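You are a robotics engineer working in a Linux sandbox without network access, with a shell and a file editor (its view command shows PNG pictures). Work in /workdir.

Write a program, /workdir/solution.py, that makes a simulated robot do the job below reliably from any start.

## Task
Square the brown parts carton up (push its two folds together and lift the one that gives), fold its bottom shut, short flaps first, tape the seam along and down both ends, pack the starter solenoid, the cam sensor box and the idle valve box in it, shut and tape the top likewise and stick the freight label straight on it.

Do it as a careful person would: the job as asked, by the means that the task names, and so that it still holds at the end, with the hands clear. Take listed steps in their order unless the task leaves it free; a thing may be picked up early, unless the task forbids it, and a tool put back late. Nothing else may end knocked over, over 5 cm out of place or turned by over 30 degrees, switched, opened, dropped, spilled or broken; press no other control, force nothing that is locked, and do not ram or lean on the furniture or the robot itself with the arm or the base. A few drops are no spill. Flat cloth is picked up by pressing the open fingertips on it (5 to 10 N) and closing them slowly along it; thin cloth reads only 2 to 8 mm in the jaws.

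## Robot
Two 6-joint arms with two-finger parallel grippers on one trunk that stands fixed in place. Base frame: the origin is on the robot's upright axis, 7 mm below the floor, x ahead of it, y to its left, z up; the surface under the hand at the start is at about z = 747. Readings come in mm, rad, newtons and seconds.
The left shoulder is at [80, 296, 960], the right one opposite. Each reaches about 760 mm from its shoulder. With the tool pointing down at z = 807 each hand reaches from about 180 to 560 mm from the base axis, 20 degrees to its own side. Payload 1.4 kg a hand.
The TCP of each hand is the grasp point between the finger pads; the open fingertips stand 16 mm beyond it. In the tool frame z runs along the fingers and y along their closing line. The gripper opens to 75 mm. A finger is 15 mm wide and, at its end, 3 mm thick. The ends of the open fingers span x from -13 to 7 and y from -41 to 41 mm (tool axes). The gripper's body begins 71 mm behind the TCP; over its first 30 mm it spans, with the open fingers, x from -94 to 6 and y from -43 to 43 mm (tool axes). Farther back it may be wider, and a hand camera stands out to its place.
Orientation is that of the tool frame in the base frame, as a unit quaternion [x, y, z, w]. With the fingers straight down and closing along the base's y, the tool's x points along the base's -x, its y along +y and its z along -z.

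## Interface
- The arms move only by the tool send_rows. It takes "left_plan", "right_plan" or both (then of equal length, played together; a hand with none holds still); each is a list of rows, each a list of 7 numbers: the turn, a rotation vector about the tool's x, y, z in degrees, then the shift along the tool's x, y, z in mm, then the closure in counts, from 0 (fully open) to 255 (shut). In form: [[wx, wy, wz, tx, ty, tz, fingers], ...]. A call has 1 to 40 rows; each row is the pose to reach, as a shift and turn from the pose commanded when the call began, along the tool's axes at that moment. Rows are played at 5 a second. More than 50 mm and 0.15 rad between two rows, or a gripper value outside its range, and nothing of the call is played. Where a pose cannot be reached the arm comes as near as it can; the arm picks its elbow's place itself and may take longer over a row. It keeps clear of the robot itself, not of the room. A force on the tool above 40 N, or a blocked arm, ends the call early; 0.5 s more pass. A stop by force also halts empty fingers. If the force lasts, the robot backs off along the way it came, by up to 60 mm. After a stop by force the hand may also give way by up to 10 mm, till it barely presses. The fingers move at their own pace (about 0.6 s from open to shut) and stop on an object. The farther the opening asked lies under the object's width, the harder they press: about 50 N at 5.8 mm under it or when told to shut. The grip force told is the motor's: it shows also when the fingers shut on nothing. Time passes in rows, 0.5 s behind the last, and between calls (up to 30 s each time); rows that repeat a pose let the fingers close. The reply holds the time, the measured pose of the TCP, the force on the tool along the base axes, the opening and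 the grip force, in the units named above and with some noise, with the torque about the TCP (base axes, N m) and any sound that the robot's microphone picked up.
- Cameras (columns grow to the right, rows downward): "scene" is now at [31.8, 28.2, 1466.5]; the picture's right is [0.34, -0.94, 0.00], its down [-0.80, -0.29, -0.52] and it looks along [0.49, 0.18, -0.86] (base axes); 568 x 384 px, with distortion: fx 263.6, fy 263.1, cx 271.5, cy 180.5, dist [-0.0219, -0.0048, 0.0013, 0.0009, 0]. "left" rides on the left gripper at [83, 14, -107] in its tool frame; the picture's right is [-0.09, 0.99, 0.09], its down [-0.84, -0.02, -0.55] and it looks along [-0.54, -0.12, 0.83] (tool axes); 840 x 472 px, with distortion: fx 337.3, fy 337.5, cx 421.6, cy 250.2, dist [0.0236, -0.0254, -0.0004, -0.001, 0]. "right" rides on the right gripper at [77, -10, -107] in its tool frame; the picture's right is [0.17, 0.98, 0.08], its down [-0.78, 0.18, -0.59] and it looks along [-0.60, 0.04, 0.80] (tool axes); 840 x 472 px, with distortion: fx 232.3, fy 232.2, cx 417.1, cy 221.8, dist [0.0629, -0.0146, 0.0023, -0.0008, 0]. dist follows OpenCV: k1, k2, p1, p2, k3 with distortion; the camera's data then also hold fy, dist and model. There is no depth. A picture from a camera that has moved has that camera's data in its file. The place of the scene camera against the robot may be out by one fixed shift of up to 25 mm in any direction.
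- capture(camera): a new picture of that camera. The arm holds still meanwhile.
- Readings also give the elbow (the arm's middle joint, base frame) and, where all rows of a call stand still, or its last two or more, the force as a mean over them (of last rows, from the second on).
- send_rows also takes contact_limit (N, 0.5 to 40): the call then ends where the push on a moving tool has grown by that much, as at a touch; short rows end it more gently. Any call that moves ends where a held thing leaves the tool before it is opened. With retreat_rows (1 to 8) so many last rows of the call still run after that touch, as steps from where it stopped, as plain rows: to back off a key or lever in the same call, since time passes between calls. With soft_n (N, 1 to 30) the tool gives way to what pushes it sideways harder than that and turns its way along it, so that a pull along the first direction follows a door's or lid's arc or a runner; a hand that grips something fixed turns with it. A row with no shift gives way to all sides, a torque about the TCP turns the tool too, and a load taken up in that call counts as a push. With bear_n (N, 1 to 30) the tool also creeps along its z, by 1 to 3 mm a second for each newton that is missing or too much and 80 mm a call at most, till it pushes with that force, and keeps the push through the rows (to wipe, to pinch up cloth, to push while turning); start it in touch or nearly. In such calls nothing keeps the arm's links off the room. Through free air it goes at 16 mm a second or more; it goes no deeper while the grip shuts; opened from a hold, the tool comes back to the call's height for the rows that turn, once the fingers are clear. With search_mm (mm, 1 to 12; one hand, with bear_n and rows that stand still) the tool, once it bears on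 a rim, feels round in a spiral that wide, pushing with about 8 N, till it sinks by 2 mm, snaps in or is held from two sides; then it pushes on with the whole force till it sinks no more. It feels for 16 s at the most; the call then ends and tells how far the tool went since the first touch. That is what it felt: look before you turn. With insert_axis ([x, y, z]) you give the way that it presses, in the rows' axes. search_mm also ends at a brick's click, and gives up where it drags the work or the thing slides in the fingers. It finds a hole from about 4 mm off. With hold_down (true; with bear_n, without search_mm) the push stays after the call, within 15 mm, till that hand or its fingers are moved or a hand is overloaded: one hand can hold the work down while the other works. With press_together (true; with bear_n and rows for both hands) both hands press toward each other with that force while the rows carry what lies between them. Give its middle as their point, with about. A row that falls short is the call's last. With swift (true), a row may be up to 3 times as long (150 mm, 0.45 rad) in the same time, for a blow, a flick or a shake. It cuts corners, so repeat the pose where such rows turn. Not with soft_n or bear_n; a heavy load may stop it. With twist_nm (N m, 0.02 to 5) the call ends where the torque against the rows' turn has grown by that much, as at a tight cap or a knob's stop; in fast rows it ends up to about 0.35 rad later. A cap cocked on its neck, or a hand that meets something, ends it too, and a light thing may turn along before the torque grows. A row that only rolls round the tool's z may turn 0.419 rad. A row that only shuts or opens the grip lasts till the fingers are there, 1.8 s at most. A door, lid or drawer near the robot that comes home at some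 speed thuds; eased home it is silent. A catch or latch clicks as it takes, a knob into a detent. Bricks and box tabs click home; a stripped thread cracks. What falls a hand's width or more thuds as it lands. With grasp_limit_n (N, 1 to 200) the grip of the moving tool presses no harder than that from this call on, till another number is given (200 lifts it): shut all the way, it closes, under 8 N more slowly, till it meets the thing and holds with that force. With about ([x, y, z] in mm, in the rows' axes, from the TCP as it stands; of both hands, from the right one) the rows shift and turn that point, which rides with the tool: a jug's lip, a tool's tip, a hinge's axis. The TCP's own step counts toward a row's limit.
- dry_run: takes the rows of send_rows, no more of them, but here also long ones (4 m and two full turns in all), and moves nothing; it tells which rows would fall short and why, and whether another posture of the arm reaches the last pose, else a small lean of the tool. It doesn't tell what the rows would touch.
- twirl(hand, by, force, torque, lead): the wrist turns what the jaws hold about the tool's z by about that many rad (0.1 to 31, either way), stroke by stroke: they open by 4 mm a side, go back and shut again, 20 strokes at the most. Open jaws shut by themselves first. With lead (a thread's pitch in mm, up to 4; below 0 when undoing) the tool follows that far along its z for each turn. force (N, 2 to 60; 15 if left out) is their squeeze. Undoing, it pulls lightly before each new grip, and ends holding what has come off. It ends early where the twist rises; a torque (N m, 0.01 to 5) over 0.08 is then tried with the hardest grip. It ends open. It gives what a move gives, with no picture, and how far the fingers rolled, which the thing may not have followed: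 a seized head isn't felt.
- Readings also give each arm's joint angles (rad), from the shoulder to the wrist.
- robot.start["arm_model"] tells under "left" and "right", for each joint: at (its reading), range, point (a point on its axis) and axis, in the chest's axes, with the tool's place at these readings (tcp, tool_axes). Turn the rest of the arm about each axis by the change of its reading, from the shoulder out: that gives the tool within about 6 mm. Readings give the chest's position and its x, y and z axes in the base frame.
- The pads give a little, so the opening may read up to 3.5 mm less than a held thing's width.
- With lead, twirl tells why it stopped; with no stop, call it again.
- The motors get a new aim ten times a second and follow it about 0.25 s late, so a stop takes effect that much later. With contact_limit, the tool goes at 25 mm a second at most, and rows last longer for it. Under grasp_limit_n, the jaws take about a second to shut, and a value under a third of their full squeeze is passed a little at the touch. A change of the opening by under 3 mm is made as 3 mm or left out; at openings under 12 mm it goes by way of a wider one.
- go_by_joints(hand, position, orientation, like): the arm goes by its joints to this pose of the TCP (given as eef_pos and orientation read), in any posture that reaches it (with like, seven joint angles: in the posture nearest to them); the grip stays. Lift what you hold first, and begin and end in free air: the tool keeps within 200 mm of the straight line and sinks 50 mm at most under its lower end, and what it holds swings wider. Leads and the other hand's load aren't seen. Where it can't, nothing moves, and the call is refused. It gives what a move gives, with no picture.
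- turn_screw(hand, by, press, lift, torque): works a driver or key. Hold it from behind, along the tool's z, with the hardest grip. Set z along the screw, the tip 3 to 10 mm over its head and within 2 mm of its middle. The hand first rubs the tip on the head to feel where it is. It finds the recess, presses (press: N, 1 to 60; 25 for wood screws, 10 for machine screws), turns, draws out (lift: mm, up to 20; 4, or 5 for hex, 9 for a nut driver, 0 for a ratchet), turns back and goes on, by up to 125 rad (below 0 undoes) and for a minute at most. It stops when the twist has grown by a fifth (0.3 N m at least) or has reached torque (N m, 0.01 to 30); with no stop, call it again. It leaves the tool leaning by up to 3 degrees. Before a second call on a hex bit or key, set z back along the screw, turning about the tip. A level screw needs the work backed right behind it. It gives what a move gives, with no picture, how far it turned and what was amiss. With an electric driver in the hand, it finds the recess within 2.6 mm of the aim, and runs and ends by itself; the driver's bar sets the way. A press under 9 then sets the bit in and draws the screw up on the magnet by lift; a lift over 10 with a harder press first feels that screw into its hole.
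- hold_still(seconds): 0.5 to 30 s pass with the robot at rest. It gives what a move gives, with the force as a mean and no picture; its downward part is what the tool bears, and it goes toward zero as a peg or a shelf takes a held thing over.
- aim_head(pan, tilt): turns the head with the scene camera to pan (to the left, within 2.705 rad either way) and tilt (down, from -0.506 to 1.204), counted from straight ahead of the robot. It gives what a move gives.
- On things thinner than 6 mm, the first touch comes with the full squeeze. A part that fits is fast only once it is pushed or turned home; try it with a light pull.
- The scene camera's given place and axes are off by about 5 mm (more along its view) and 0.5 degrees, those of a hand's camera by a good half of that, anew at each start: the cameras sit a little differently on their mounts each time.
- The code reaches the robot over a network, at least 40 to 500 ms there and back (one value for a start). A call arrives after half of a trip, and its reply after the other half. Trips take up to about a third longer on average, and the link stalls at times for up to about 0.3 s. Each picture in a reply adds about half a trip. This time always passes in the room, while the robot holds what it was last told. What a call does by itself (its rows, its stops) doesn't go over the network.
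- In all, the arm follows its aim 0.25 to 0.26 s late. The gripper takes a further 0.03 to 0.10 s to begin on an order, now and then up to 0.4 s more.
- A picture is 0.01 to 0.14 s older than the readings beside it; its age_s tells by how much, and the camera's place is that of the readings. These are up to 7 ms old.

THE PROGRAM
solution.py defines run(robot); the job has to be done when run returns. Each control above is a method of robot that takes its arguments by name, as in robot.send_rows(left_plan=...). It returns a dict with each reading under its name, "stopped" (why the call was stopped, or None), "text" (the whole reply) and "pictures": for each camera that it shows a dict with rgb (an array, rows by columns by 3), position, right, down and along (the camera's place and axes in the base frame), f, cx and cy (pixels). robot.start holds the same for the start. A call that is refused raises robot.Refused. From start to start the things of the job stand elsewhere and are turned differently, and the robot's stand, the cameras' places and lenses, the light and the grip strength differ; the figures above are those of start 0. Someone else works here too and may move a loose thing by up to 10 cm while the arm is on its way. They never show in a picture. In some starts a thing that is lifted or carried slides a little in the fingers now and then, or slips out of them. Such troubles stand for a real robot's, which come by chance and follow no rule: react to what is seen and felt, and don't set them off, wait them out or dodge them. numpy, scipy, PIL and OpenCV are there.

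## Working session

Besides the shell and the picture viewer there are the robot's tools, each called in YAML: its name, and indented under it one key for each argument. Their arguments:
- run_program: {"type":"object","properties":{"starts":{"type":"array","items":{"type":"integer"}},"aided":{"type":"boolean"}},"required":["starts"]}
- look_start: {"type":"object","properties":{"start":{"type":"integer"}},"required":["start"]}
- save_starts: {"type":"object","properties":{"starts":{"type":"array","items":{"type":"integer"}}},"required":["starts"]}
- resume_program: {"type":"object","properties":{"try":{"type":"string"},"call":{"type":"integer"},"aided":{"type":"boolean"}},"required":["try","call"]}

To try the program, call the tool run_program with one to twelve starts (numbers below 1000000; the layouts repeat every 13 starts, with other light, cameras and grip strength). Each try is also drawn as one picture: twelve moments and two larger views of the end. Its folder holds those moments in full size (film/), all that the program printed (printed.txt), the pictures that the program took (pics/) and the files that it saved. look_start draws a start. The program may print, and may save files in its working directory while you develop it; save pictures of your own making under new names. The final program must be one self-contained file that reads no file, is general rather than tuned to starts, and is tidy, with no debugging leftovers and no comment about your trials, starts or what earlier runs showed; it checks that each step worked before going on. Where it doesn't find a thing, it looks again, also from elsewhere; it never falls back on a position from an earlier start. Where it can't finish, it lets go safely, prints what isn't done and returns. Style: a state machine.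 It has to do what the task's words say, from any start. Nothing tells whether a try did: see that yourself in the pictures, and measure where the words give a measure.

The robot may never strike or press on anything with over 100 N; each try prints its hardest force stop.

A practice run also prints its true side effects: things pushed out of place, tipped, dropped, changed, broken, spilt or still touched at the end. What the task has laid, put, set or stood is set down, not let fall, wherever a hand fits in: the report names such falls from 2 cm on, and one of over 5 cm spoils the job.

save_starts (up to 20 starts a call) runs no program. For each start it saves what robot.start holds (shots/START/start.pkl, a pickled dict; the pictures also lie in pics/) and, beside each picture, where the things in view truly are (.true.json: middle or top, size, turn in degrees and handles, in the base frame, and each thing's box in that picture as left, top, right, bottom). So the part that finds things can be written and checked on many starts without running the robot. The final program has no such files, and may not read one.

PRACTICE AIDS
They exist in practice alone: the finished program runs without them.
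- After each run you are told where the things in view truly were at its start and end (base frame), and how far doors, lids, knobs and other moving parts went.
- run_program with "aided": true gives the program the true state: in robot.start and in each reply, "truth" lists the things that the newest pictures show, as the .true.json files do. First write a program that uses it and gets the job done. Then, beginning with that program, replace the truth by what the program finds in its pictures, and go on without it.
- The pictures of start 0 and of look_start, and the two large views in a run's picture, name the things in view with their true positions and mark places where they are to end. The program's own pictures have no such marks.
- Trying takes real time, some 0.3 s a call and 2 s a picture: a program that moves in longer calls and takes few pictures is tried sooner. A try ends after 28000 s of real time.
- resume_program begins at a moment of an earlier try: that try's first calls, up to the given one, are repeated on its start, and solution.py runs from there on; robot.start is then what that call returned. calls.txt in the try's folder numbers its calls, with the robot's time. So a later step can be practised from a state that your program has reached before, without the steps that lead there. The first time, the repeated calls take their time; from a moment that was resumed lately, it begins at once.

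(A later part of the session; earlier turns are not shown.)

```bash
cd /workdir && cat src/calib.py src/plan.py src/see.py
```

```text
SURVEY = np.array([[-0.4, 0.0, 1.7, 1.3, 1.3, -1.2], [0.6, 0.3, 1.9, 0.8, 2.3, -1.6], [0.5, 0.2, 1.8, 0.9, 1.4, -1.0],
                   [0.3, 0.5, 1.1, 1.2, 1.4, -0.9], [0.1, 0.1, 1.9, 0.5, 1.7, 0.0], [0.3, 0.65, 1.1, 1.4, 2.0, 1.1],
                   [0.0, 0.85, 1.1, 1.4, 0.9, 1.2], [0.5, -0.3, 2.1, 0.8, 1.8, 1.6], [-0.4, 0.5, 1.75, 0.6, 0.9, 1.6],
                   [-0.4, 0.35, 1.95, 1.0, 0.8, 1.0]])
ARM_SPREAD = np.r_[2, 2, 2, 4, 3, 5, 10, 10, 6, 0.7, 0.7, 0.2, 3, 3, 3, 0.4, 0.4, 0.4]
SCENE_SPREAD = np.r_[14, 14, 14, 0.6, 0.6, 0.6, 12]


def level_grid(x0, x1, y0, y1, z, step):
    """Points of a level plane, laid out like a map seen from the robot."""
    x, y = np.meshgrid(np.arange(x1, x0, -step), np.arange(y1, y0, -step), indexing="ij")
    return np.dstack([x, y, np.full(x.shape, z)]).astype(float)


def bench_texture(view, grid):
    grey = np.log(cv2.cvtColor(view.rgb, cv2.COLOR_RGB2GRAY).astype(np.float32) + 10)
    top = view.sample(grid, np.dstack([grey, np.ones_like(grey)]))
    band = cv2.GaussianBlur(top[..., 0], (0, 0), 1.0) - cv2.GaussianBlur(top[..., 0], (0, 0), 5.0)
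    return np.clip(band, -0.1, 0.1), cv2.erode((top[..., 1] > 0.99).astype(np.uint8), np.ones((9, 9))) > 0


def patch_matches(view, texture, bare, grid, reach, least):
    """Where patches of the bench, as a hand camera sees them, lie in the scene camera's map."""
    half, step = 12, grid[0, 0, 0] - grid[1, 0, 0]
    seen, valid = bench_texture(view, grid)
    padded = cv2.copyMakeBorder(texture, reach, reach, reach, reach, cv2.BORDER_CONSTANT)
    pairs = []
    for i in range(half, grid.shape[0] - half, half):
        for j in range(half, grid.shape[1] - half, half):
            if unit(grid[i, j] - view.T[:3, 3])[2] > -0.4 or not valid[i - half:i + half, j - half:j + half].all():
                continue
            m = cv2.matchTemplate(padded[i - half:i + half + 2 * reach, j - half:j + half + 2 * reach],
                                  seen[i - half:i + half, j - half:j + half], cv2.TM_CCOEFF_NORMED)
            _, best, _, (b, a) = cv2.minMaxLoc(m)
            row, col = i + a - reach, j + b - reach
            if best < least or not (0 < a < 2 * reach and 0 < b < 2 * reach):
                continue
            if 0 <= row < bare.shape[0] and 0 <= col < bare.shape[1] and bare[row, col]:
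                da = 0.5 * (m[a - 1, b] - m[a + 1, b]) / (m[a - 1, b] - 2 * best + m[a + 1, b] - 1e-9)
                db = 0.5 * (m[a, b - 1] - m[a, b + 1]) / (m[a, b - 1] - 2 * best + m[a, b + 1] - 1e-9)
                pairs.append((grid[row, col] - step * vec(da, db, 0), grid[i, j]))
    return np.array(pairs).reshape(-1, 2, 3)


def register(view, texture, bare, grid):
    """Places a hand camera on the bench's pattern; gives the matched bench points and their pixels."""
    for reach, least, tolerance in ((35, 0.5, 5.0), (6, 0.65, 2.0), (3, 0.7, 1.3)):
        pairs = patch_matches(view, texture, bare, grid, reach, least)
        if len(pairs) < 15:
            return None
        _, good = cv2.findHomography(pairs[:, 1, :2], pairs[:, 0, :2], cv2.RANSAC, tolerance, maxIters=5000)
        if good is None or good.sum() < 15:
            return None
        pairs = pairs[good.ravel() > 0]
        points, pixels, T = pairs[:, 0], view.project(pairs[:, 1]), view.T
        x = refine(lambda x: (view.project(points, T @ small_pose(x)) - pixels).ravel(),
                   np.zeros(6), [30, 30, 30, 8, 8, 8])
        view.T = T @ small_pose(x)
    return (points, pixels) if len(points) >= 25 else None


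def calibrate(rig):
    """Fits both arms, the scene camera and the bench's height to one another, and finds the bench's outline."""
    scene = rig.raw_view("scene")
    grid = level_grid(160, 860, -700, 560, rig.table, 2.0)
    texture, bare = bench_texture(scene, grid)
    tint = np.log(cv2.GaussianBlur(scene.sample(grid), (0, 0), 3).astype(np.float32) + 8)
    tint = tint[..., 0] - tint[..., 2]
    bare &= cv2.erode((np.abs(tint - np.median(tint[bare])) < 0.25).astype(np.uint8), np.ones((17, 17))) > 0
    shots, matched = [], []
    for hand, arm in rig.arms.items():
        for q in SURVEY:
            rig.swing(rest=4, **{hand: q})
            view = rig.raw_view(hand)
            joints = ik(hand, view.T @ inv(arm.mount))[0]
            found = register(view, texture, bare, grid)
            if found:
                matched.append(found[0] - scene.T[:3, 3])
                some = np.linspace(0, len(found[0]) - 1, min(len(found[0]), 60)).astype(int)
                shots.append((hand, joints, view, matched[-1][some], found[1][some]))
        rig.swing(rest=0, **{hand: PARK[hand]})
        if sum(shot[0] == hand for shot in shots) < 5:
            raise Failed(f"the {hand} hand's camera does not make out the bench")

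    def on_bench(x, rays):
        eye, rays = scene.T[:3, 3] + x[:3], rays @ small_pose(x)[:3, :3].T
        return eye + rays * ((rig.table + x[6] - eye[2]) / rays[:, 2:])

    def misfits(x):
        errors = {"left": x[7:25], "right": x[25:]}
        return 0.4 * np.concatenate([view.project(on_bench(x, rays), rig.arms[hand].camera(joints, errors[hand])) - pixels
                                     for hand, joints, view, rays, pixels in shots]).ravel()

    x = refine(misfits, np.zeros(43), np.r_[SCENE_SPREAD, ARM_SPREAD, ARM_SPREAD], rounds=10, soft=0.4)
    points = on_bench(x, np.concatenate(matched))[:, :2]
    crowded = cKDTree(points).query_ball_point(points, 35, return_length=True) >= 5
    rig.outline = cv2.convexHull(points[crowded].astype(np.float32))
    rig.scene_error, rig.table = x[:6], rig.table + x[6]
    rig.arms["left"].error, rig.arms["right"].error = x[7:25], x[25:]
OTHER = {"left": "right", "right": "left"}


def fixtures(table):
    """The bench, the robot's own shelf and mast, and the room on the left in which the rack stands, as boxes."""
    return {"bench": [(pose([600, 0, table - 100]), (1200, 2400, 200))],
            "robot": [(pose([-50, 0, 800]), (400, 1000, 204)), (pose([-20, 0, 1200]), (140, 140, 700))],
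            "rack": [(pose([0, 760, 1000]), (960, 400, 2000)), (pose([0, 660, 1000]), (270, 400, 2000))]}


def tool_balls(arm, width=None):
    return np.vstack([hand_balls(75 * (1 - arm.grip / 255) if width is None else width), arm.held])


def clearance(rig, hand, q, skip=(), width=None):
    """How far the arm, at each of the postures q, stays from the room and from the other arm."""
    arm, other = rig.arms[hand], rig.arms[OTHER[hand]]
    balls = arm_balls(arm, q, tool_balls(arm, width))
    gap = box_gap(balls, [box for name, boxes in rig.room.items() if name not in skip for box in boxes])
    if "arm" in skip:
        return gap
    return np.minimum(gap, ball_gap(balls, arm_balls(other, rig.joints(other.hand), tool_balls(other))))


def leeway(rig, hand, ways, skip=(), width=None):
    """For each way (a series of tool poses) the least room to spare: mm of clearance, or 0.01 rad in a joint."""
    q, margin = rig.arms[hand].joints(ways)
    spare = 100 * margin.min(-1)
    good = np.flatnonzero(spare > 0)
    for part in np.array_split(good, 1 + len(good) * q.shape[1] // 1500):
        if len(part):
            spare[part] = np.minimum(spare[part], clearance(rig, hand, q[part], skip, width).min(-1))
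    return spare


def handiest(rig, ways, width, room, complaint, liking=0.0, hands=HANDS, skip=("carton", "arm")):
    """The hand and the way that leave most room, no way counting for more than its own `room`."""
    spare = np.array([np.minimum(leeway(rig, hand, ways, skip, width), room) for hand in hands])
    if spare.max() <= 0:
        raise Failed(complaint)
    hand, way = np.unravel_index(np.argmax(np.where(spare > 0, spare + liking, -1e9)), spare.shape)
    return hands[hand], ways[way]


def route(rig, hand, goal, skip, width):
    """Postures that lead the arm to `goal` clear of the room: straight if it can, else by one or two detours."""
    start = rig.joints(hand)
    ends = clearance(rig, hand, np.array([start, goal]), skip, width)
    share = np.linspace(0, 1, 25)[:, None]

    def spare(way):
        q = np.concatenate([a + share * (b - a) for a, b in zip([start] + way, way)])
        wanted = np.minimum(ends[0] - 3 + 25 * np.abs(q - start).max(1), ends[1] - 3 + 25 * np.abs(q - goal).max(1))
        return (clearance(rig, hand, q, skip, width) - np.minimum(wanted, 22)).min()

    best, chance = (spare([goal]), [goal]), np.random.default_rng(0)
    for k in range(1200):
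        if best[0] >= 0:
            break
        spread = min(0.12 + k / 400, 0.9)
        stops = [start + s * (goal - start) for s in ((0.5,), (0.1, 0.9))[k % 2]]
        way = [np.clip(q + spread * (chance.normal(size=6) * 0.7 - vec(0, 1, 0, 0, 0, 0)), JOINT_LO + 0.2,
                       JOINT_HI - 0.2) for q in stops] + [goal]
        best = max(best, (spare(way), way), key=lambda found: found[0])
    if best[0] < -8:
        raise Failed(f"the {hand} arm finds no clear way")
    return best[1]


def travel(rig, hand, goal, grip=None, skip=(), rest=1):
    """Takes a hand through free air to a tool pose or a posture."""
    arm = rig.arms[hand]
    if goal.ndim == 2:
        goal, margin = arm.joints(goal)
        if margin < -0.03:
            raise Failed(f"a pose is out of the {hand} hand's reach")
    grip = arm.grip if grip is None else grip
    way = route(rig, hand, goal, skip, 75 * (1 - grip / 255))
    rig.swing(rest=rest, grips={hand: grip}, **{hand: way})


def park(rig, *hands):
    for hand in hands or HANDS:
        if np.abs(rig.joints(hand) - PARK[hand]).max() > 0.1:
            travel(rig, hand, PARK[hand])


def footing(rig, boxes, skip=("carton",)):
    """How far these boxes stay from everything on the bench."""
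    return box_gap(outline_balls(boxes, 0.0), [box for name, others in rig.room.items()
                                               if name not in ("bench", *skip) for box in others])


def roomiest(choices, rooms, enough):
    """The first choice for which all that rooms(choice) yields is enough, or else the best; and its room."""
    best = (-np.inf, None)
    for choice in choices:
        least = np.inf
        for room in rooms(choice):
            least = min(least, room)
            if least <= best[0]:
                break
        else:
            best = (least, choice)
        if best[0] >= enough:
            break
    return best[1], best[0]


def places_round(middle, *offsets):
    """All sums of a middle (x, y, yaw) and its three lists of offsets, the nearest first."""
    steps = np.stack(np.meshgrid(*offsets), -1).reshape(-1, 3)
    return middle + steps[np.argsort(np.linalg.norm(steps * [1, 1, 2.5], axis=1), kind="stable")]


def attitudes(direction, spread, step=12.0, rolls=20):
    """Tool attitudes, at every roll, whose fingers point within `spread` degrees of a direction."""
    R = frame(direction, np.cross(direction, [0.31, 0.17, 0.9]) + 1e-3 * Y)
    leans = [rot(rot(UP, a) @ X, lean) for lean in np.arange(0, spread + 1e-6, step)
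             for a in np.linspace(0, 360, max(1, round(360 * sind(lean) / step)), endpoint=False)]
    return (R @ np.array(leans)[:, None] @ rot(UP, np.arange(0, 360, rolls))).reshape(-1, 3, 3)
CORNERS = np.array([[x, y, z] for x in (-0.5, 0.5) for y in (-0.5, 0.5) for z in (-0.5, 0.5)])
EDGE_POINTS = np.array([[a + s * (b - a), a + (s + 0.02) * (b - a)] for i, a in enumerate(CORNERS) for b in CORNERS[:i]
                        if np.abs(a - b).sum() == 1 for s in np.linspace(0.06, 0.92, 9)])


def tones(rgb):
    """The logarithms of red over green, of green over blue, and of the brightness."""
    logs = np.log(cv2.GaussianBlur(np.asarray(rgb, np.float32), (0, 0), 0.7) + 6)
    return np.dstack([logs[..., :2] - logs[..., 1:], logs.mean(-1)])


def against_bench(view, table, x, y, reach):
    """The picture's tones less those of the bench round x, y, which is the least warm of the wide surfaces there."""
    found = tones(view.rgb)
    near = pick(found, view.project(level_grid(x - reach, x + reach, y - reach, y + reach, table, reach / 25)), np.nan)
    near = near[~np.isnan(near[..., 0])]
    if len(near) < 50:
        return found - np.median(found, (0, 1))
    warmth = near[:, 0] + near[:, 1]
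    return found - np.median(near[np.abs(warmth - np.percentile(warmth, 30)) < 0.15], 0)


def likeness(shades, colour):
    """A map that is 1 where the tones have that colour and falls to 0 at the bench's."""
    axis = np.asarray(colour) / np.sum(np.square(colour))
    along, aside = shades[..., :2] @ axis, shades[..., :2] @ vec(-axis[1], axis[0])
    return (np.clip(along, 0, 1) * np.clip(2 - 3 * np.abs(aside) / np.maximum(along, 1), 0, 1)).astype(np.float32)


def darkness(shades):
    return np.clip(-1.7 * shades[..., 2] - 0.5, 0, 1)


def bareness(shades):
    return np.clip(2 - 10 * np.linalg.norm(shades[..., :2], axis=-1), 0, 1) * (1 - darkness(shades))


def silhouette(view, hulls, scale=1):
    mask = np.zeros((scale * view.h, scale * view.w), np.uint8)
    for points in hulls:
        px = view.project(points.reshape(-1, 3))
        px = px[px[:, 0] > -9e3]
        if len(px) > 2:
            cv2.fillConvexPoly(mask, cv2.convexHull(np.round(scale * (px + 0.5) - 0.5).astype(np.int32)), 1)
    return mask


def pick(image, px, border=0):
    px = px.astype(np.float32)
    return cv2.remap(image, px[..., 0], px[..., 1], cv2.INTER_LINEAR, borderValue=border)


def box_edges(boxes):
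    return [apply(T, EDGE_POINTS * size) for T, size in boxes]


def drum_edges(T, radius, length):
    """Edge points of a cylinder along the z axis of T."""
    def at(angle, s):
        return radius * cosd(angle), radius * sind(angle), s * length
    rims = [[at(a, s), at(a + 3, s)] for a in range(0, 360, 15) for s in (-0.5, 0.5)]
    sides = [[at(a, s), at(a, s + 0.03)] for a in range(0, 360, 20) for s in np.linspace(-0.4, 0.4, 6)]
    return apply(T, np.array(rims + sides))


def outline_matches(view, likely, solids, reach):
    """For the edge points on the solids' outline: their numbers, normals and the nearest step in the map."""
    px = view.project(np.concatenate(solids))
    run = px[:, 1] - px[:, 0]
    length = np.linalg.norm(run, axis=1)
    px, normal = px[:, 0], run[:, ::-1] * [1, -1] / (length[:, None] + 1e-9)
    sides = pick(silhouette(view, solids, 3).astype(np.float32),
                 3 * (px[:, None] + normal[:, None] * [[-0.7], [0.7]] + 0.5) - 0.5, np.nan)
    normal *= np.sign(sides[:, :1] - sides[:, 1:])
    on = np.flatnonzero((np.abs(sides[:, 0] - sides[:, 1]) > 0.9) & (length > 0.08))
    if not len(on):
        return on, normal[on], px[on], 0
    steps = np.arange(-reach - 3, reach + 3.1, 0.25)
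    profile = pick(likely, px[on, None] + normal[on, None] * steps[:, None], np.nan)
    seen = ~np.isnan(profile).any(1)
    taps = np.linspace(-3, 3, 25)
    taps = -taps * np.exp(-taps ** 2 / 3)
    fall = np.lib.stride_tricks.sliding_window_view(np.nan_to_num(profile), 25, 1) @ taps / taps[:12].sum()
    best = np.argmax(fall * (1 - 0.3 * (steps[12:-12] / reach) ** 2), 1)
    good = seen & (fall.max(1) > 0.25) & (best > 0) & (best < fall.shape[1] - 1)
    return on[good], normal[on[good]], (px[on] + normal[on] * steps[12:-12][best, None])[good], int(seen.sum())


def fit_outline(maps, shape, x, spread, reaches=(12, 7, 4, 2.5)):
    """Fits shape(x), a list of convex solids, to maps of (view, likeness). Also gives the share of it that fits."""
    prior, share = np.array(x, float), 0.0
    for reach in reaches:
        found = [outline_matches(view, likely, shape(x), reach) for view, likely in maps]

        def residuals(x):
            points = np.concatenate(shape(x))[:, 0]
            return np.concatenate([((view.project(points[on]) - target) * normal).sum(1)
                                   for (view, _), (on, normal, target, _) in zip(maps, found)])

        if sum(len(f[0]) for f in found) < 8:
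            return prior, 0.0
        x = refine(residuals, x, spread, 4, prior, reach / 4)
        share = np.sum(np.abs(residuals(x)) < 1.2) / sum(f[3] for f in found)
    return x, share


def patch(x, y, z, length, width, step=14.0):
    """Points that fill a level rectangle."""
    return np.array([[x + u, y + v, z] for u in np.linspace(-length / 2, length / 2, 1 + round(length / step))
                     for v in np.linspace(-width / 2, width / 2, 1 + round(width / step))])


def rim(x, y, z, length, width, step=20.0):
    points = patch(x, y, z, length, width, step)
    return points[(np.abs(points[:, 0] - x) > length / 2 - 1) | (np.abs(points[:, 1] - y) > width / 2 - 1)]


def search(view, table, area, yaws, marks):
    """The best score that marks (a map, a weight, level points) collect in an area, and the x, y and yaw of it."""
    step, best = 4.0, (-1e9,)
    pad = 2 + int(max(np.linalg.norm(points[:, :2], axis=1).max() for _, _, points in marks) / step)
    grid = level_grid(*(np.array(area) + pad * step * vec(-1, 1, -1, 1)), table, step)
    layers = [weight / len(points) * cv2.GaussianBlur(view.sample(grid + points[0, 2] * UP, image), (0, 0), 0.8)
              for image, weight, points in marks]
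    for yaw in yaws:
        total = sum(layer[pad - i:-pad - i, pad - j:-pad - j] for layer, (_, _, points) in zip(layers, marks)
                    for i, j, _ in np.round(points @ rot(UP, yaw).T / step).astype(int))
        _, value, _, (col, row) = cv2.minMaxLoc(total)
        best = max(best, (value, *grid[pad + row, pad + col, :2], yaw))
    return best[0], vec(*best[1:])


def hidden_by_arms(rig, view):
    """The pixels that the arms may cover."""
    mask, eye = np.zeros((view.h, view.w), np.uint8), view.T[:3, 3]
    ring = np.column_stack([cosd(np.arange(0, 360, 30)), sind(np.arange(0, 360, 30)), np.zeros(12)])
    for hand, arm in rig.arms.items():
        balls = arm_balls(arm, rig.joints(hand), hand_balls(rig.opening(hand)))
        away = np.linalg.norm(balls[:, :3] - eye, axis=1)
        mask |= silhouette(view, [b[:3] + (b[3] + 3 + d / 100) * ring @ frame(b[:3] - eye, view.T[:3, 1]).T
                                  for b, d in zip(balls, away) if d > b[3] + 75])
    return mask > 0
```

```bash
cd /workdir && cat src/find.py
```

```text
BROWN, RED, BLUE, YELLOW, BRASS = (0.2, 0.3), (0.5, 0.03), (-0.22, -0.27), (0.17, 0.65), (0.08, 0.25)
GUN_WEIGHT, GUN_MIDDLE = 4.4, vec(22, -5, -3)
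ROLLER, ROLLER_RADIUS = vec(149, -51, 0), 12.5
LABEL, FEEDER, OVERHANG = vec(114, 76, 0.4), vec(118, 120, 75), 24.0


class Thing:
    """Something on the bench: its pose P, `level` above the bench, and its scale against the nominal size.

    Each kind tells its colour, its solids of that colour, the marks that find it and the boxes that it fills."""
    area, yaws, least, stretch, overhang = (190, 760, -300, 520), range(0, 360, 10), 0.8, 1e-3, 400

    def __init__(self, name, colour, level):
        self.name, self.colour, self.level = name, colour, level
        self.P, self.scale, self.plainness = None, 1.0, 1.0

    def paint(self, shades):
        return likeness(shades, self.colour)

    def shape(self, P, scale):
        return [apply(P, scale * solid) for solid in self.solids]

    def map_in(self, rig, view):
        shades = against_bench(view, rig.table, *self.P[:2, 3], 170)
        return view, np.where(hidden_by_arms(rig, view), np.nan, self.paint(shades)).astype(np.float32)

    def presence(self, view, likely):
        """How much of the thing's place shows its colour; NaN if the place is hidden."""
        inside = likely[silhouette(view, self.shape(self.P, self.scale)) > 0]
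        return np.nanmean(inside) if np.isfinite(inside).sum() > 0.3 * len(inside) else np.nan

    def locate(self, rig, view, shades, hidden):
        """Looks for the thing all over the bench, but not at the hidden pixels. False if it is not there."""
        own = np.where(hidden | off_bench(rig, view, self.overhang), 0, self.paint(shades)).astype(np.float32)
        dark, bare = (np.where(hidden, blank, image).astype(np.float32)
                      for image, blank in ((darkness(shades), 0), (bareness(shades), 0.6)))
        score, (x, y, yaw) = search(view, rig.table, self.area, self.yaws, self.marks(own, dark, bare))
        if score < self.least:
            return False
        self.P = pose([x, y, rig.table + self.scale * self.level], rot(UP, yaw))
        own[hidden] = np.nan
        self.fit(rig, [(view, own)], 0.3, (4, 2.5, 2))
        self.plainness = self.presence(view, own)
        self.lay(rig, self.P)
        return True

    def lay(self, rig, P):
        self.P, rig.things[self.name], rig.room[self.name] = P, self, self.boxes(P)

    def lift(self, rig):
        rig.things.pop(self.name, None)
        rig.room.pop(self.name, None)

    def confirm(self, rig, camera):
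        """Takes a last look before the thing is gripped, and corrects its pose by that."""
        found = self.map_in(rig, rig.look(camera))
        self.fit(rig, [found], 0.55, (5, 3, 2) if camera == "scene" else (16, 9, 5, 2.5))
        self.lay(rig, self.P)
        if self.presence(*found) < 0.6 * self.plainness:
            raise Failed(f"the {self.name} is no longer where it was")

    def fit(self, rig, maps, least, reaches):
        """Sets the thing where the maps show its outline, if at least that share of the outline fits."""
        def placed(x):
            scale = 1 + x[3]
            return pose([*(self.P[:2, 3] + x[:2]), rig.table + scale * self.level], rot(UP, x[2]) @ self.P[:3, :3]), scale

        fits = [fit_outline(maps, lambda x: self.shape(*placed(x)), vec(0, 0, yaw, 0), (10, 10, 12, self.stretch), reaches)
                for yaw in self.turns]
        x, share = max(fits, key=lambda fit: fit[1], default=(None, 0))
        if share >= least:
            self.P, self.scale = placed(x)
        return share >= least


class Part(Thing):
    """A thing to pack, with the squeeze that it takes, about what it weighs and how deep it is gripped."""
    stretch, turns, overhang = 0.04, (0, -25, 25, 55, 90, -55), 60

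    def __init__(self, name, colour, size, squeeze, weight, bite):
        super().__init__(name, colour, size[2] / 2)
        self.nominal, self.squeeze, self.weight, self.bite = vec(*size), squeeze, weight, bite
        self.solids = box_edges([(np.eye(4), self.nominal)])

    @property
    def size(self):
        return self.scale * self.nominal

    def marks(self, own, dark, bare):
        length, width, height = self.nominal
        around = rim(0, 0, height / 2, length + 50, width + 50)
        return [(own, 1, patch(0, 0, height / 2, length - 10, width - 10)), (own, -0.5, around), (bare, 0.5, around)]

    def boxes(self, P):
        return [(P, self.size)]

    def balls(self):
        return outline_balls(self.boxes(np.eye(4)), 0.0)

    def grasp(self, along, tilt):
        return pose(np.multiply.outer(along, X) + (self.size[2] / 2 - self.bite) * UP, rot(Y, tilt) @ frame(-UP, -Y))


class Solenoid(Part):
    """A brass can with a black cap."""
    turns, least, overhang = (0, -18, 18), 1.2, -5

    def __init__(self):
        super().__init__("starter solenoid", BRASS, (98, 46, 46), 30, 4.5, 18)
        self.solids = [drum_edges(turn(Y, 90), 22, 50)]

    def marks(self, own, dark, bare):
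        around = rim(0, 0, 23, 130, 84)
        return [(own, 1, patch(0, 0, 23, 40, 36, 10)), (dark, 0.4, patch(33, 0, 23, 0, 30, 8)),
                (dark, 0.15, patch(-32, 0, 23, 0, 44, 11)), (own, -0.3, around), (bare, 0.6, around)]


class Gun(Thing):
    """The tape gun on its side, x pointing from its handle to its roller."""
    area, yaws, turns, least = (130, 730, -680, -260), range(-120, 121, 5), (0,), 0.6
    balls = np.array([[x, -16, 0, 17] for x in range(-135, -20, 22)]
                     + [[43.5 + 30 * cosd(a), 10.5 + 30 * sind(a), 0, 28] for a in range(0, 360, 45)]
                     + [[105, -30, 0, 22], [*ROLLER, ROLLER_RADIUS]], float)

    def __init__(self):
        super().__init__("gun", RED, 29.0)
        self.solids = [drum_edges(pose([43.5, 10.5, 26]), 36.7, 0.1), *box_edges([(pose([-81, -16, 0]), (133, 22, 28))])]

    def marks(self, own, dark, bare):
        return [(own, 0.7, patch(43.5, 10.5, 25, 44, 44)), (own, 0.7, patch(-85, -16, 8, 110, 0, 10)),
                (own, -0.4, rim(-95, -16, 8, 140, 60))]

    def boxes(self, P):
        return [(P @ pose([-82, -16, 0]), (134, 24, 40)), (P @ pose([43.5, 10.5, -2]), (109, 109, 54)),
                (P @ pose([125, -35, -2]), (74, 58, 54))]


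class Feeder(Thing):
    """The dark feeder; P is the middle of the white label on it, x pointing away from the label's free end."""
    area, yaws, turns, least = (350, 860, -200, 520), range(-70, 71, 5), (0,), 0.3

    def __init__(self):
        super().__init__("feeder", None, FEEDER[2] + 1)
        self.solids = box_edges([(np.eye(4), LABEL)])

    def paint(self, shades):
        return np.clip(1.4 * shades[..., 2] + 0.2, 0, 1)

    def marks(self, own, dark, bare):
        margin = np.vstack([patch(30, 50, 75, 90, 0), patch(30, -50, 75, 90, 0), patch(71, 0, 75, 0, 70)])
        return [(own * bare, 1, patch(0, 0, 76, 104, 64)), (own, -1, margin)]

    def boxes(self, P):
        return [(P @ pose([OVERHANG + (FEEDER[0] - LABEL[0]) / 2, 0, -1 - FEEDER[2] / 2]), FEEDER)]


class Leaflet(Thing):
    """The leaning board, known by its rows of brown drawings; P is the middle of its front foot."""
    area, yaws, turns, least = (450, 900, -600, 120), range(-51, 40, 3), (), 0.25

    def __init__(self):
        super().__init__("leaflet", None, 0.0)
        self.solids = box_edges(self.boxes(np.eye(4)))

    def paint(self, shades):
        return np.clip(shades @ vec(0.7, 0.7, -0.7), 0, 1.5).astype(np.float32)

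    def marks(self, own, dark, bare):
        marks = []
        for z, drawings, gaps in ((52, (-125, -68, 85, 125), (-165, -28, 45, 168)), (136, (-45, 52, 150), (-143, 2, 104, 192)),
                                  (211, (-143, -45, 52, 150), (-93, 3, 102))):
            marks += [(own, sign / 3, np.array([[0.36 * z, y, z] for y in ys])) for sign, ys in ((1, drawings), (-1, gaps))]
        return marks + [(own, 0.2, patch(4, 0, 10, 0, 380, 40)), (own, -0.2, patch(-10, 0, 0, 0, 380, 40))]

    def boxes(self, P):
        return [(P @ turn(Y, 20) @ pose([20, 0, 141]), (40, 420, 282))]


def new_parts():
    """The parts, in the order in which they are packed."""
    return [Solenoid(), Part("cam sensor box", BLUE, (100, 45, 40), 12, 1.2, 11),
            Part("idle valve box", YELLOW, (75, 55, 50), 12, 1.5, 9)]


def on_bench(rig, x, y):
    """How far a point lies inside the bench's outline."""
    return cv2.pointPolygonTest(rig.outline, (float(x), float(y)), True)


def off_bench(rig, view, margin):
    corners = rig.outline[:, 0]
    corners = corners + margin * np.sign(corners - corners.mean(0))
    rim_points = np.concatenate([np.linspace(a, b, 12) for a, b in zip(corners, np.roll(corners, 1, 0))])
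    return silhouette(view, [np.column_stack([rim_points, np.full(len(rim_points), rig.table)])]) == 0


def covered(rig, view, names):
    """The pixels behind the things of those names."""
    return silhouette(view, [apply(T, CORNERS * np.add(size, 6)) for name in names for T, size in rig.room.get(name, ())]) > 0


def survey(rig):
    """A picture of the whole bench, its tones, and the pixels that the arms hide."""
    view = rig.look()
    return view, against_bench(view, rig.table, 500, -100, 300), hidden_by_arms(rig, view)


def seek(rig, thing, view, shades, arms):
    others = [name for name in (*rig.things, "carton") if name != thing.name]
    return thing.locate(rig, view, shades, arms | covered(rig, view, others))


def seek_all_over(rig, thing):
    """Looks for a thing with the head, and then from above with the hands' cameras."""
    if seek(rig, thing, *survey(rig)):
        return True
    hand = "left" if sum(thing.area[2:]) > 0 else "right"
    for q in SURVEY[::2]:
        travel(rig, hand, q - vec(0, 0.2, 0, 0, 0, 0), rest=3)
        view = rig.look(hand)
        found = seek(rig, thing, view, against_bench(view, rig.table, 450, 250 * SIDE[hand], 250), hidden_by_arms(rig, view))
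        if found:
            break
    park(rig)
    return found


def card_map(rig, view, shades, arms):
    return view, np.where(arms | covered(rig, view, rig.things), np.nan, likeness(shades, rig.card)).astype(np.float32)


def fit_carton(found, carton, square=0.0, bottom=0.0, top=0.0):
    """The carton as the map shows it, and the share of its outline that fits; the numbers say what else may be off."""
    spread = np.r_[25, 25, 8, square, np.broadcast_to(bottom, 4), np.broadcast_to(top, 4)]
    free = spread > 0

    def changed(x):
        d = np.zeros(12)
        d[free] = x
        rise = WIDTH / 2 * abs(carton.K[2, 1]) * (sind(carton.square + d[3]) - sind(carton.square))
        return Carton(pose(rise * UP) @ carton.shifted(*d[:3]), carton.square + d[3], carton.bottom + d[4:8], carton.top + d[8:])

    x, share = fit_outline([found], lambda x: box_edges(changed(x).boxes()), np.zeros(free.sum()), spread[free])
    return changed(x), share


def search_carton(rig, found, carton, reach, swing):
    """The carton shifted and turned to where most of it is card-coloured."""
    (x, y, z), (view, likely) = carton.K[:3, 3], found
    boxes = carton.boxes(pose([0, 0, z - rig.table], carton.K[:3, :3]))
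    points = outline_balls([(T, 0.9 * np.array(size)) for T, size in boxes])[::2, :3]
    points[:, 2] = 12 * np.round(points[:, 2] / 12)
    marks = [(np.nan_to_num(likely, nan=0.3), np.mean(points[:, 2] == level), points[points[:, 2] == level])
             for level in np.unique(points[:, 2])]
    _, place = search(view, rig.table, (x - reach, x + reach, y - reach, y + reach), range(-swing, swing + 1, 4), marks)
    return carton.at(carton.shifted(*(place - [x, y, 0])))


def relook(rig, carton, *others, **free):
    """Parks the arms and brings the carton and the things up to date. Of other shapes that the carton may have,
    the one that fits best is taken; gives its number, 0 for the expected one."""
    park(rig)
    view, shades, arms = sight = survey(rig)
    found = card_map(rig, *sight)
    fits = [fit_carton(found, shape, **free) for shape in (carton, *others)]
    if max(share for _, share in fits) < 0.7:
        wide = [fit_carton(found, search_carton(rig, found, shape, 200, 48), **free) for shape in (carton, *others)]
        fits = [max(pair, key=lambda fit: fit[1]) for pair in zip(fits, wide)]
    fits = [fit_carton(found, shape, **free) for shape, _ in fits]
    best = int(np.argmax([share + 0.05 * (k == 0) for k, (_, share) in enumerate(fits)]))
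    if fits[best][1] < 0.5:
        raise Failed("the carton does not look as it should")
    carton.become(rig, fits[best][0])
    rig.card_seen = found[1]
    for thing in list(rig.things.values()):
        likely = np.where(arms | covered(rig, view, ["carton"]), np.nan, thing.paint(shades))
        if thing.turns and thing.presence(view, likely) < 0.75 * thing.plainness:
            seek(rig, thing, *sight)
    return best


def reach_for_carton(rig, hand, T, grip):
    """Takes a hand to a pose by the carton, and makes sure that the carton has stayed where it was meanwhile."""
    travel(rig, hand, T, grip, rest=0)
    view, likely = card_map(rig, *survey(rig))
    near = cv2.dilate(covered(rig, view, ["carton"]).astype(np.uint8), np.ones((41, 41))) > 0
    fresh = (likely > 0.75) & (rig.card_seen < 0.25) & near & ~covered(rig, view, ["carton"])
    if cv2.erode(fresh.astype(np.uint8), np.ones((3, 3))).sum() > 40:
        raise Failed("the carton is no longer where it was")
```

```bash
cd /workdir && cat src/fold.py
```

```text
TIP, BACK = vec(-1, 0, 16), pose(-45 * UP)
BOTTOM, TOP = 1, -1
SHORT_SIDES, LONG_SIDES = (0, 2), (1, 3)
# The angle between the walls and the push on the folds, as the carton is squared up and its creases are broken.
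SQUARING = ((2, 4), (6, 6), (6, 24), (10, 22), (15, 18), (22, 13), (30, 9), (45, 6), (60, 5), (75, 4), (90, 4), (100, 4),
            (110, 4))


def behind_tips():
    balls = hand_balls(0.0)
    return balls[balls[:, 2] < -5]


def front_of(carton):
    """The x, y and yaw of the wall on which the carton lies."""
    return vec(*wall(carton.K, 3, carton.square)[:2, 3], heading(carton.K[:3, 0]))


def opened(rig, front, square):
    return Carton(lying(rig.table, *front, square), square)


def fold_push(rig, front, hand, angle, force):
    """The axes of a hand's fingertips, and their push: the left stops one fold, the right lifts the one that gives."""
    F = pose([*front[:2], rig.table], rot(UP, front[2])) @ pose(-LENGTH / 2 * X)
    u, v = F[:3, 0], F[:3, 1]
    stop, fold = apply(F, [-3, 0, 0]), apply(F, [LENGTH + WIDTH * cosd(angle) + 1, 0, WIDTH * sind(angle) + 3])
    across, depth = unit(fold - stop), min(9 + 0.15 * angle, 18)
    if hand == "left":
        return pose(stop, frame(rot(v, -np.clip(angle - 70, 33, 42)) @ -UP, -u)), force * (across @ u) * u - 2 * UP, stop
    R = frame(rot(v, -np.clip(0.35 * (angle - 30), 0, 25)) @ -UP, -u)
    return tip_at(fold, R, (0, 3 + 0.2 * depth, -depth)), -force * across, fold


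def squaring_hold(rig, front, hand):
    """The tool's pose in its fingertips' axes, leaning along the fold as the arm needs it, and the room that leaves."""
    choices = [(aside, lean, roll) for aside in (0, -20, 20) for lean in range(-42, 43, 7) for roll in (0, 180)]
    tools = np.array([tip_at(aside * X, rot(Y, lean) @ rot(UP, roll), TIP) for aside, lean, roll in choices])
    frames = np.array([fold_push(rig, front, hand, angle, 0)[0] for angle in (0, 0, 0, 60, 100, 140)])
    frames[:2, :3, 3] += np.outer([70, 0], UP) - 11 * SIDE[hand] * rot(UP, front[2]) @ X
    ways = frames[None] @ tools[:, None]
    above = (moved(ways[:, 2], behind_tips()) @ vec(0, 0, 1, -1)).min(1) - frames[2, 2, 3]
    spare = np.minimum(leeway(rig, hand, ways, ("carton", "bench", "arm"), 0), np.minimum(4 * above, 22))
    best = np.argmax(spare - [0.15 * abs(aside) + 0.12 * abs(lean) for aside, lean, _ in choices])
    return tools[best], spare[best]


def squaring_rooms(rig, front):
    yield min(footing(rig, opened(rig, front, angle).boxes()) for angle in (2, 120, 140)) + 5
    u = rot(UP, front[2]) @ X
    yield min(on_bench(rig, *(front + reach * u)[:2]) for reach in (-LENGTH / 2, LENGTH / 2 + WIDTH)) - 15
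    for hand in HANDS:
        yield squaring_hold(rig, front, hand)[1]


def squaring_place(rig, carton):
    """Where the flat carton, with the least shift, can be squared up and then stood on end."""
    now, G, room = front_of(carton), *flap_pinches(Carton(np.eye(4), 86), BOTTOM)
    goals = standing_places(rig)
    ends = {h: np.minimum(3 * room, np.max([pinch_room(rig, h, K, G) for K in goals], 0)) for h in HANDS}
    clear = min(footing(rig, carton.boxes()), 8)

    def rooms(front):
        yield 99 if footing(rig, opened(rig, (front + now) / 2, 2).boxes()) >= clear - 1 else -99
        yield from squaring_rooms(rig, front)
        yield max(np.minimum(end[end > 8], pinch_room(rig, h, lying(rig.table, *front, 86), G[end > 8])).max(initial=-50)
                  for h, end in ends.items()) - 4

    return roomiest(places_round(now, range(-100, 101, 20), range(-100, 101, 20), range(-32, 33, 8)), rooms, 14)[0]


def square_up(rig, carton):
    """Pushes the carton's two folds together, and on past square so that it stays open."""
    front, start = front_of(carton), max(carton.square - 15, 0)
    u, holds = rot(UP, front[2]) @ X, {h: squaring_hold(rig, front, h)[0] for h in HANDS}

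    def keys(hand, stages):
        return [pushing(T @ holds[hand], *push) for T, *push in (fold_push(rig, front, hand, *stage) for stage in stages)]

    first = {h: pose(-11 * SIDE[h] * u) @ keys(h, [(start - 1.8, 0)])[0][0] for h in HANDS}
    travel(rig, "left", pose(70 * UP) @ first["left"], SHUT, rest=0)
    reach_for_carton(rig, "right", pose(70 * UP) @ first["right"], SHUT)
    rig.move(rest=2, left=pushing(first["left"], -UP), right=first["right"])
    rig.move(speed=80, **{h: keys(h, [stage for stage in SQUARING if stage[0] > start]) for h in HANDS})
    rig.move(left=pose(-87 * u + 110 * UP) @ rig.aim("left"))
    rig.move(speed=80, rest=15, right=keys("right", ((125, 4), (140, 4))))
    rig.move(speed=80, right=keys("right", [(angle, 0) for angle in range(140, 60, -15)]))
    carton.become(rig, opened(rig, front, 86))


def drag(rig, carton, goal, down=7.0):
    """Slides the flat or shut carton over the bench by the open fingertips on its top, clear of a tape."""
    R = np.array([rot(UP, roll) @ rot(Y, tilt) @ frame(-UP, Y) for roll in range(0, 360, 15) for tilt in range(-40, 41, 10)])
    top = rig.table + 2 * (carton.K[2, 3] - rig.table)
    level = [pose([*K[:2, 3], top], rot(UP, heading(K[:3, 0]))) for K in (carton.K, goal)]
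    ways = np.array([blend(*level, s) for s in np.linspace(0, 1, 5)])[None] @ tip_at(np.zeros(3), R, TIP)[:, None]
    hand, way = handiest(rig, ways, 75, 30, "the carton's top is out of reach", -20 * R[:, 2, 2], skip=("carton", "arm", "bench"))
    up = pose(35 * UP)
    force, moment = sliding(carton.K, goal, down + 1.5)
    reach_for_carton(rig, hand, up @ way[0], OPEN)
    rig.move(speed=80, rest=2, **{hand: [way[0], pushing(way[0], -down * UP)]
                                  + [(T, np.r_[force - down * UP, 0.7 * moment]) for T in way[1:]]})
    rig.move(speed=80, **{hand: [way[-1], up @ way[-1]]})
    carton.become(rig, carton.at(goal))


def sliding(K, goal, weight):
    """The force and the moment that it takes to slide a carton of that weight from K toward the goal."""
    twist = np.r_[(goal - K)[:2, 3], 75 * math.radians(wrap(heading(goal[:3, 0]) - heading(K[:3, 0])))]
    twist *= 0.25 * weight / max(np.linalg.norm(twist), 8)
    return vec(*twist[:2], 0), 0.075 * twist[2] * UP


def flap_pinches(carton, end, sides=range(4)):
    """Tool poses, in the carton's axes, that pinch a flap by its free edge, and the room that each leaves."""
    G = np.array([hinge(np.eye(4), side, end, carton.square) @ turn(Y, -carton.flaps(end)[side])
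                  @ pose([0, s * ((WIDTH, LENGTH)[side % 2] / 2 - 34), FLAP - 14], rot(X, lean) @ frame(-UP, face * X))
                  for side in sides for s in np.linspace(-1, 1, 7) for lean in range(-60, 61, 10) for face in (1, -1)])
    room = box_gap(moved(np.stack([G, G @ BACK], 1), hand_balls(40)), carton.boxes(np.eye(4))).min(1)
    return G[room > 3], room[room > 3]


def pinch_room(rig, hand, K, G):
    return leeway(rig, hand, np.stack([K @ G @ BACK, K @ G, pose(45 * UP) @ K @ G], 1), ("carton", "arm"), 40)


def pinch(rig, hand, T):
    reach_for_carton(rig, hand, T @ BACK, closure(40))
    rig.move(speed=80, **{hand: T})
    rig.grip(**{hand: SHUT})
    if not 1.2 < rig.opening(hand) < 9:
        raise Failed("the fingers missed a flap")


def unpinch(rig, hand, width):
    rig.grip(**{hand: closure(width)})
    rig.move(**{hand: rig.aim(hand) @ BACK})


def standing_places(rig):
    """Poses of the carton standing bottom up, clear of the things."""
    def at(x, y, yaw):
        return pose([x, y, rig.table + HEIGHT / 2 + FLAP], rot(UP, yaw))

    def rooms(place):
        return footing(rig, carton_boxes(at(*place))) - 15, on_bench(rig, *place[:2]) - 110

    return [at(*roomiest(places_round(vec(440, -110, yaw), (0, 15, 30), (0, -20, -40), 0), rooms, 15)[0])
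            for yaw in (90, 105, 120, 135)]


def carry(rig, carton, goals, lift):
    """Pinches a bottom flap that is not yet folded and sets the carton down at the handiest of the goals."""
    G, room = flap_pinches(carton, BOTTOM, np.flatnonzero(carton.bottom < 15))
    best = (0,)
    for hand in HANDS:
        first = np.minimum(pinch_room(rig, hand, carton.K, G), 3 * room)
        for goal in goals:
            both = np.minimum(first, pinch_room(rig, hand, goal, G))
            best = max(best, (both.max(), hand, goal, G[np.argmax(both)]), key=lambda b: b[0])
    if not best[0]:
        raise Failed("no flap of the carton is within reach")
    _, hand, goal, G = best
    arm, up = rig.arms[hand], pose(lift * UP)
    pinch(rig, hand, carton.K @ G)
    rig.move(**{hand: up @ carton.K @ G})
    arm.take(outline_balls(carton.boxes(inv(G)), 5.0))
    travel(rig, hand, up @ goal @ G, skip=("carton",))
    rig.move(speed=60, rest=2, **{hand: goal @ G})
    arm.take()
    carton.become(rig, carton.at(goal))
    unpinch(rig, hand, 40)


def without_flap(carton, end, side):
    angles = [None if s == side else a for s, a in enumerate(carton.flaps(end))]
    return carton_boxes(carton.K, *((angles, carton.top) if end == BOTTOM else (carton.bottom, angles)))


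def rest_angle(fold):
    """The angle to which a flap springs back."""
    return 0.6 * fold - 6


def crease_ways(carton, end, side, angles):
    """Tool poses that pinch a flap, twist the carton square and fold the flap through those angles; their room."""
    half = (WIDTH / 2 - 44, LENGTH / 2 - 19)[side % 2]
    places = np.array([pose([0, s, FLAP - 12], rot(X, lean) @ frame(-UP, face * X)) for face in (1, -1)
                       for s in np.linspace(-half, half, 7) for lean in range(-90, 91, 10)])
    start = carton.flaps(end)[side]
    stages = [(carton.square, start)] + [(89, max(angle, start)) for angle in angles]
    ways = np.array([hinge(carton.K, side, end, w) @ turn(Y, -a) for w, a in stages])[None] @ places[:, None]
    own = box_gap(moved(ways[:, 1:], hand_balls(14)), without_flap(carton, end, side)).min(1)
    return ways, np.minimum(own, box_gap(moved(ways[:, 0], hand_balls(40)), carton.boxes()))


def bend_plan(rig, carton, end, side):
    """The room, the hand, the angle and the way for breaking a flap's crease."""
    best = (-np.inf,)
    for fold in ((54, 46), (78, 70, 62))[side % 2]:
        ways, own = crease_ways(carton, end, side, np.linspace(0, fold, 4))
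        for hand in HANDS:
            spare = np.minimum(leeway(rig, hand, ways, ("carton", "arm"), 14), 3 * own)
            spare = np.minimum(spare, 100 * rig.margin(hand, ways[:, [0, 3]] @ BACK).min(1) + 8)
            best = max(best, (spare.max(), hand, fold, ways[np.argmax(spare)]), key=lambda b: b[0])
        if best[0] > 12:
            break
    return best


def bend(rig, carton, end, side):
    """Pinches a flap, twists the carton square by it, and breaks its crease."""
    room, hand, fold, way = bend_plan(rig, carton, end, side)
    if room <= 0:
        raise Failed("a flap is out of reach")
    pinch(rig, hand, way[0])
    press = (2.8, 5.0)[side % 2]
    rig.move(speed=90, rest=2, **{hand: [pushing(T, -share * press * UP, carton.K[:3, 3])
                                         for T, share in zip(way[1:], (0.35, 0.75, 0.95, 1))]})
    rig.move(speed=120, **{hand: [way[3], blend(way[2], way[3], 0.6)]})
    carton.square = max(carton.square, 88.0)
    carton.become(rig, carton.folded(end, side, rest_angle(fold)))
    unpinch(rig, hand, 20)


def tuck(rig, carton, side, reach=48.0):
    """Pushes a bent short bottom flap down with one open finger; the jaws then over-fold it, so that it stays."""
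    H, start = hinge(carton.K, side, BOTTOM, carton.square), carton.bottom[side]
    angles = np.r_[start - 22, np.linspace(start, 135, 7)]
    tips = np.array([apply(turn(Y, -a), [3, 0, reach]) for a in angles])
    tips = np.vstack([tips[0] + 45 * UP, tips])
    R = np.array([rot(X, lean) @ frame(-UP, face * X) for lean in range(-30, 31, 6) for face in (1, -1)])
    tools = np.concatenate([tip_at(s * Y + 39 * X, R, TIP) for s in range(-50, 51, 10)])
    ways = H @ pose(tips)[None] @ tools[:, None]
    own = box_gap(moved(ways, hand_balls(75)), without_flap(carton, BOTTOM, side)).min(1)
    hand, way = handiest(rig, ways, 75, 3 * own, "a short flap is out of reach")
    reach_for_carton(rig, hand, way[0], OPEN)
    rig.move(speed=70, rest=2, **{hand: [pushing(T, -np.interp(a - start, (0, 30), (0, 5)) * UP, apply(H, tip))
                                         for T, a, tip in zip(way[1:], angles, tips[1:])]})
    for width in (55, 38, 24):
        depth = math.sqrt(reach ** 2 - min(width - 7, 34) ** 2)
        T = pose(H[:3, :3] @ (vec(3 - width / 2, 0, -depth) - tips[-1] - 39 * X)) @ way[-1]
        rig.move(speed=60, rest=2, grips={hand: closure(width)}, **{hand: pushing(T, -3 * UP)})
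    rig.move(speed=70, grips={hand: closure(50)}, **{hand: [way[-1], way[-3], pose(70 * UP) @ way[-3]]})
    carton.become(rig, carton.folded(BOTTOM, side, rest_angle(157)))


def push_down(rig, carton, end, side):
    """Pushes a bent flap down with the shut fingertips: a long one till it is shut, a short one on to the parts."""
    H, start = hinge(carton.K, side, end), carton.flaps(end)[side]
    fold, reach, press = ((114, 56, 4), (89, 62, 6.5))[side % 2]
    angles, direction = np.r_[start - 24, np.linspace(start, fold, 6)], unit(-UP - 0.3 * H[:3, 0])
    tips = pose([apply(H @ turn(Y, -a), [2, 0, reach]) for a in angles])
    ways = tips[None] @ tip_at(np.zeros(3), attitudes(direction, 40, 10, 20), TIP)[:, None]
    own = np.min([box_gap(moved(ways[:, k], behind_tips()), carton.folded(end, side, max(a, start)).boxes())
                  for k, a in enumerate(angles)], 0)
    ways = np.concatenate([pose(40 * UP) @ ways[:, :1], ways, pose(60 * UP) @ ways[:, 2:3]], 1)
    hand, (above, *way, away) = handiest(rig, ways, 0.0, np.minimum(3 * own + 6, 25), "a flap is out of reach",
                                         5 * ways[:, 0, :3, 2] @ direction)
    reach_for_carton(rig, hand, above, SHUT)
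    rig.move(speed=70, rest=2, **{hand: [pushing(T, -np.interp(a - start, (0, 30), (0, press)) * UP)
                                         for T, a in zip(way, angles)]})
    rig.move(speed=90, **{hand: [way[-1], way[-3], away]})
    carton.become(rig, carton.folded(end, side, rest_angle(fold)))
```

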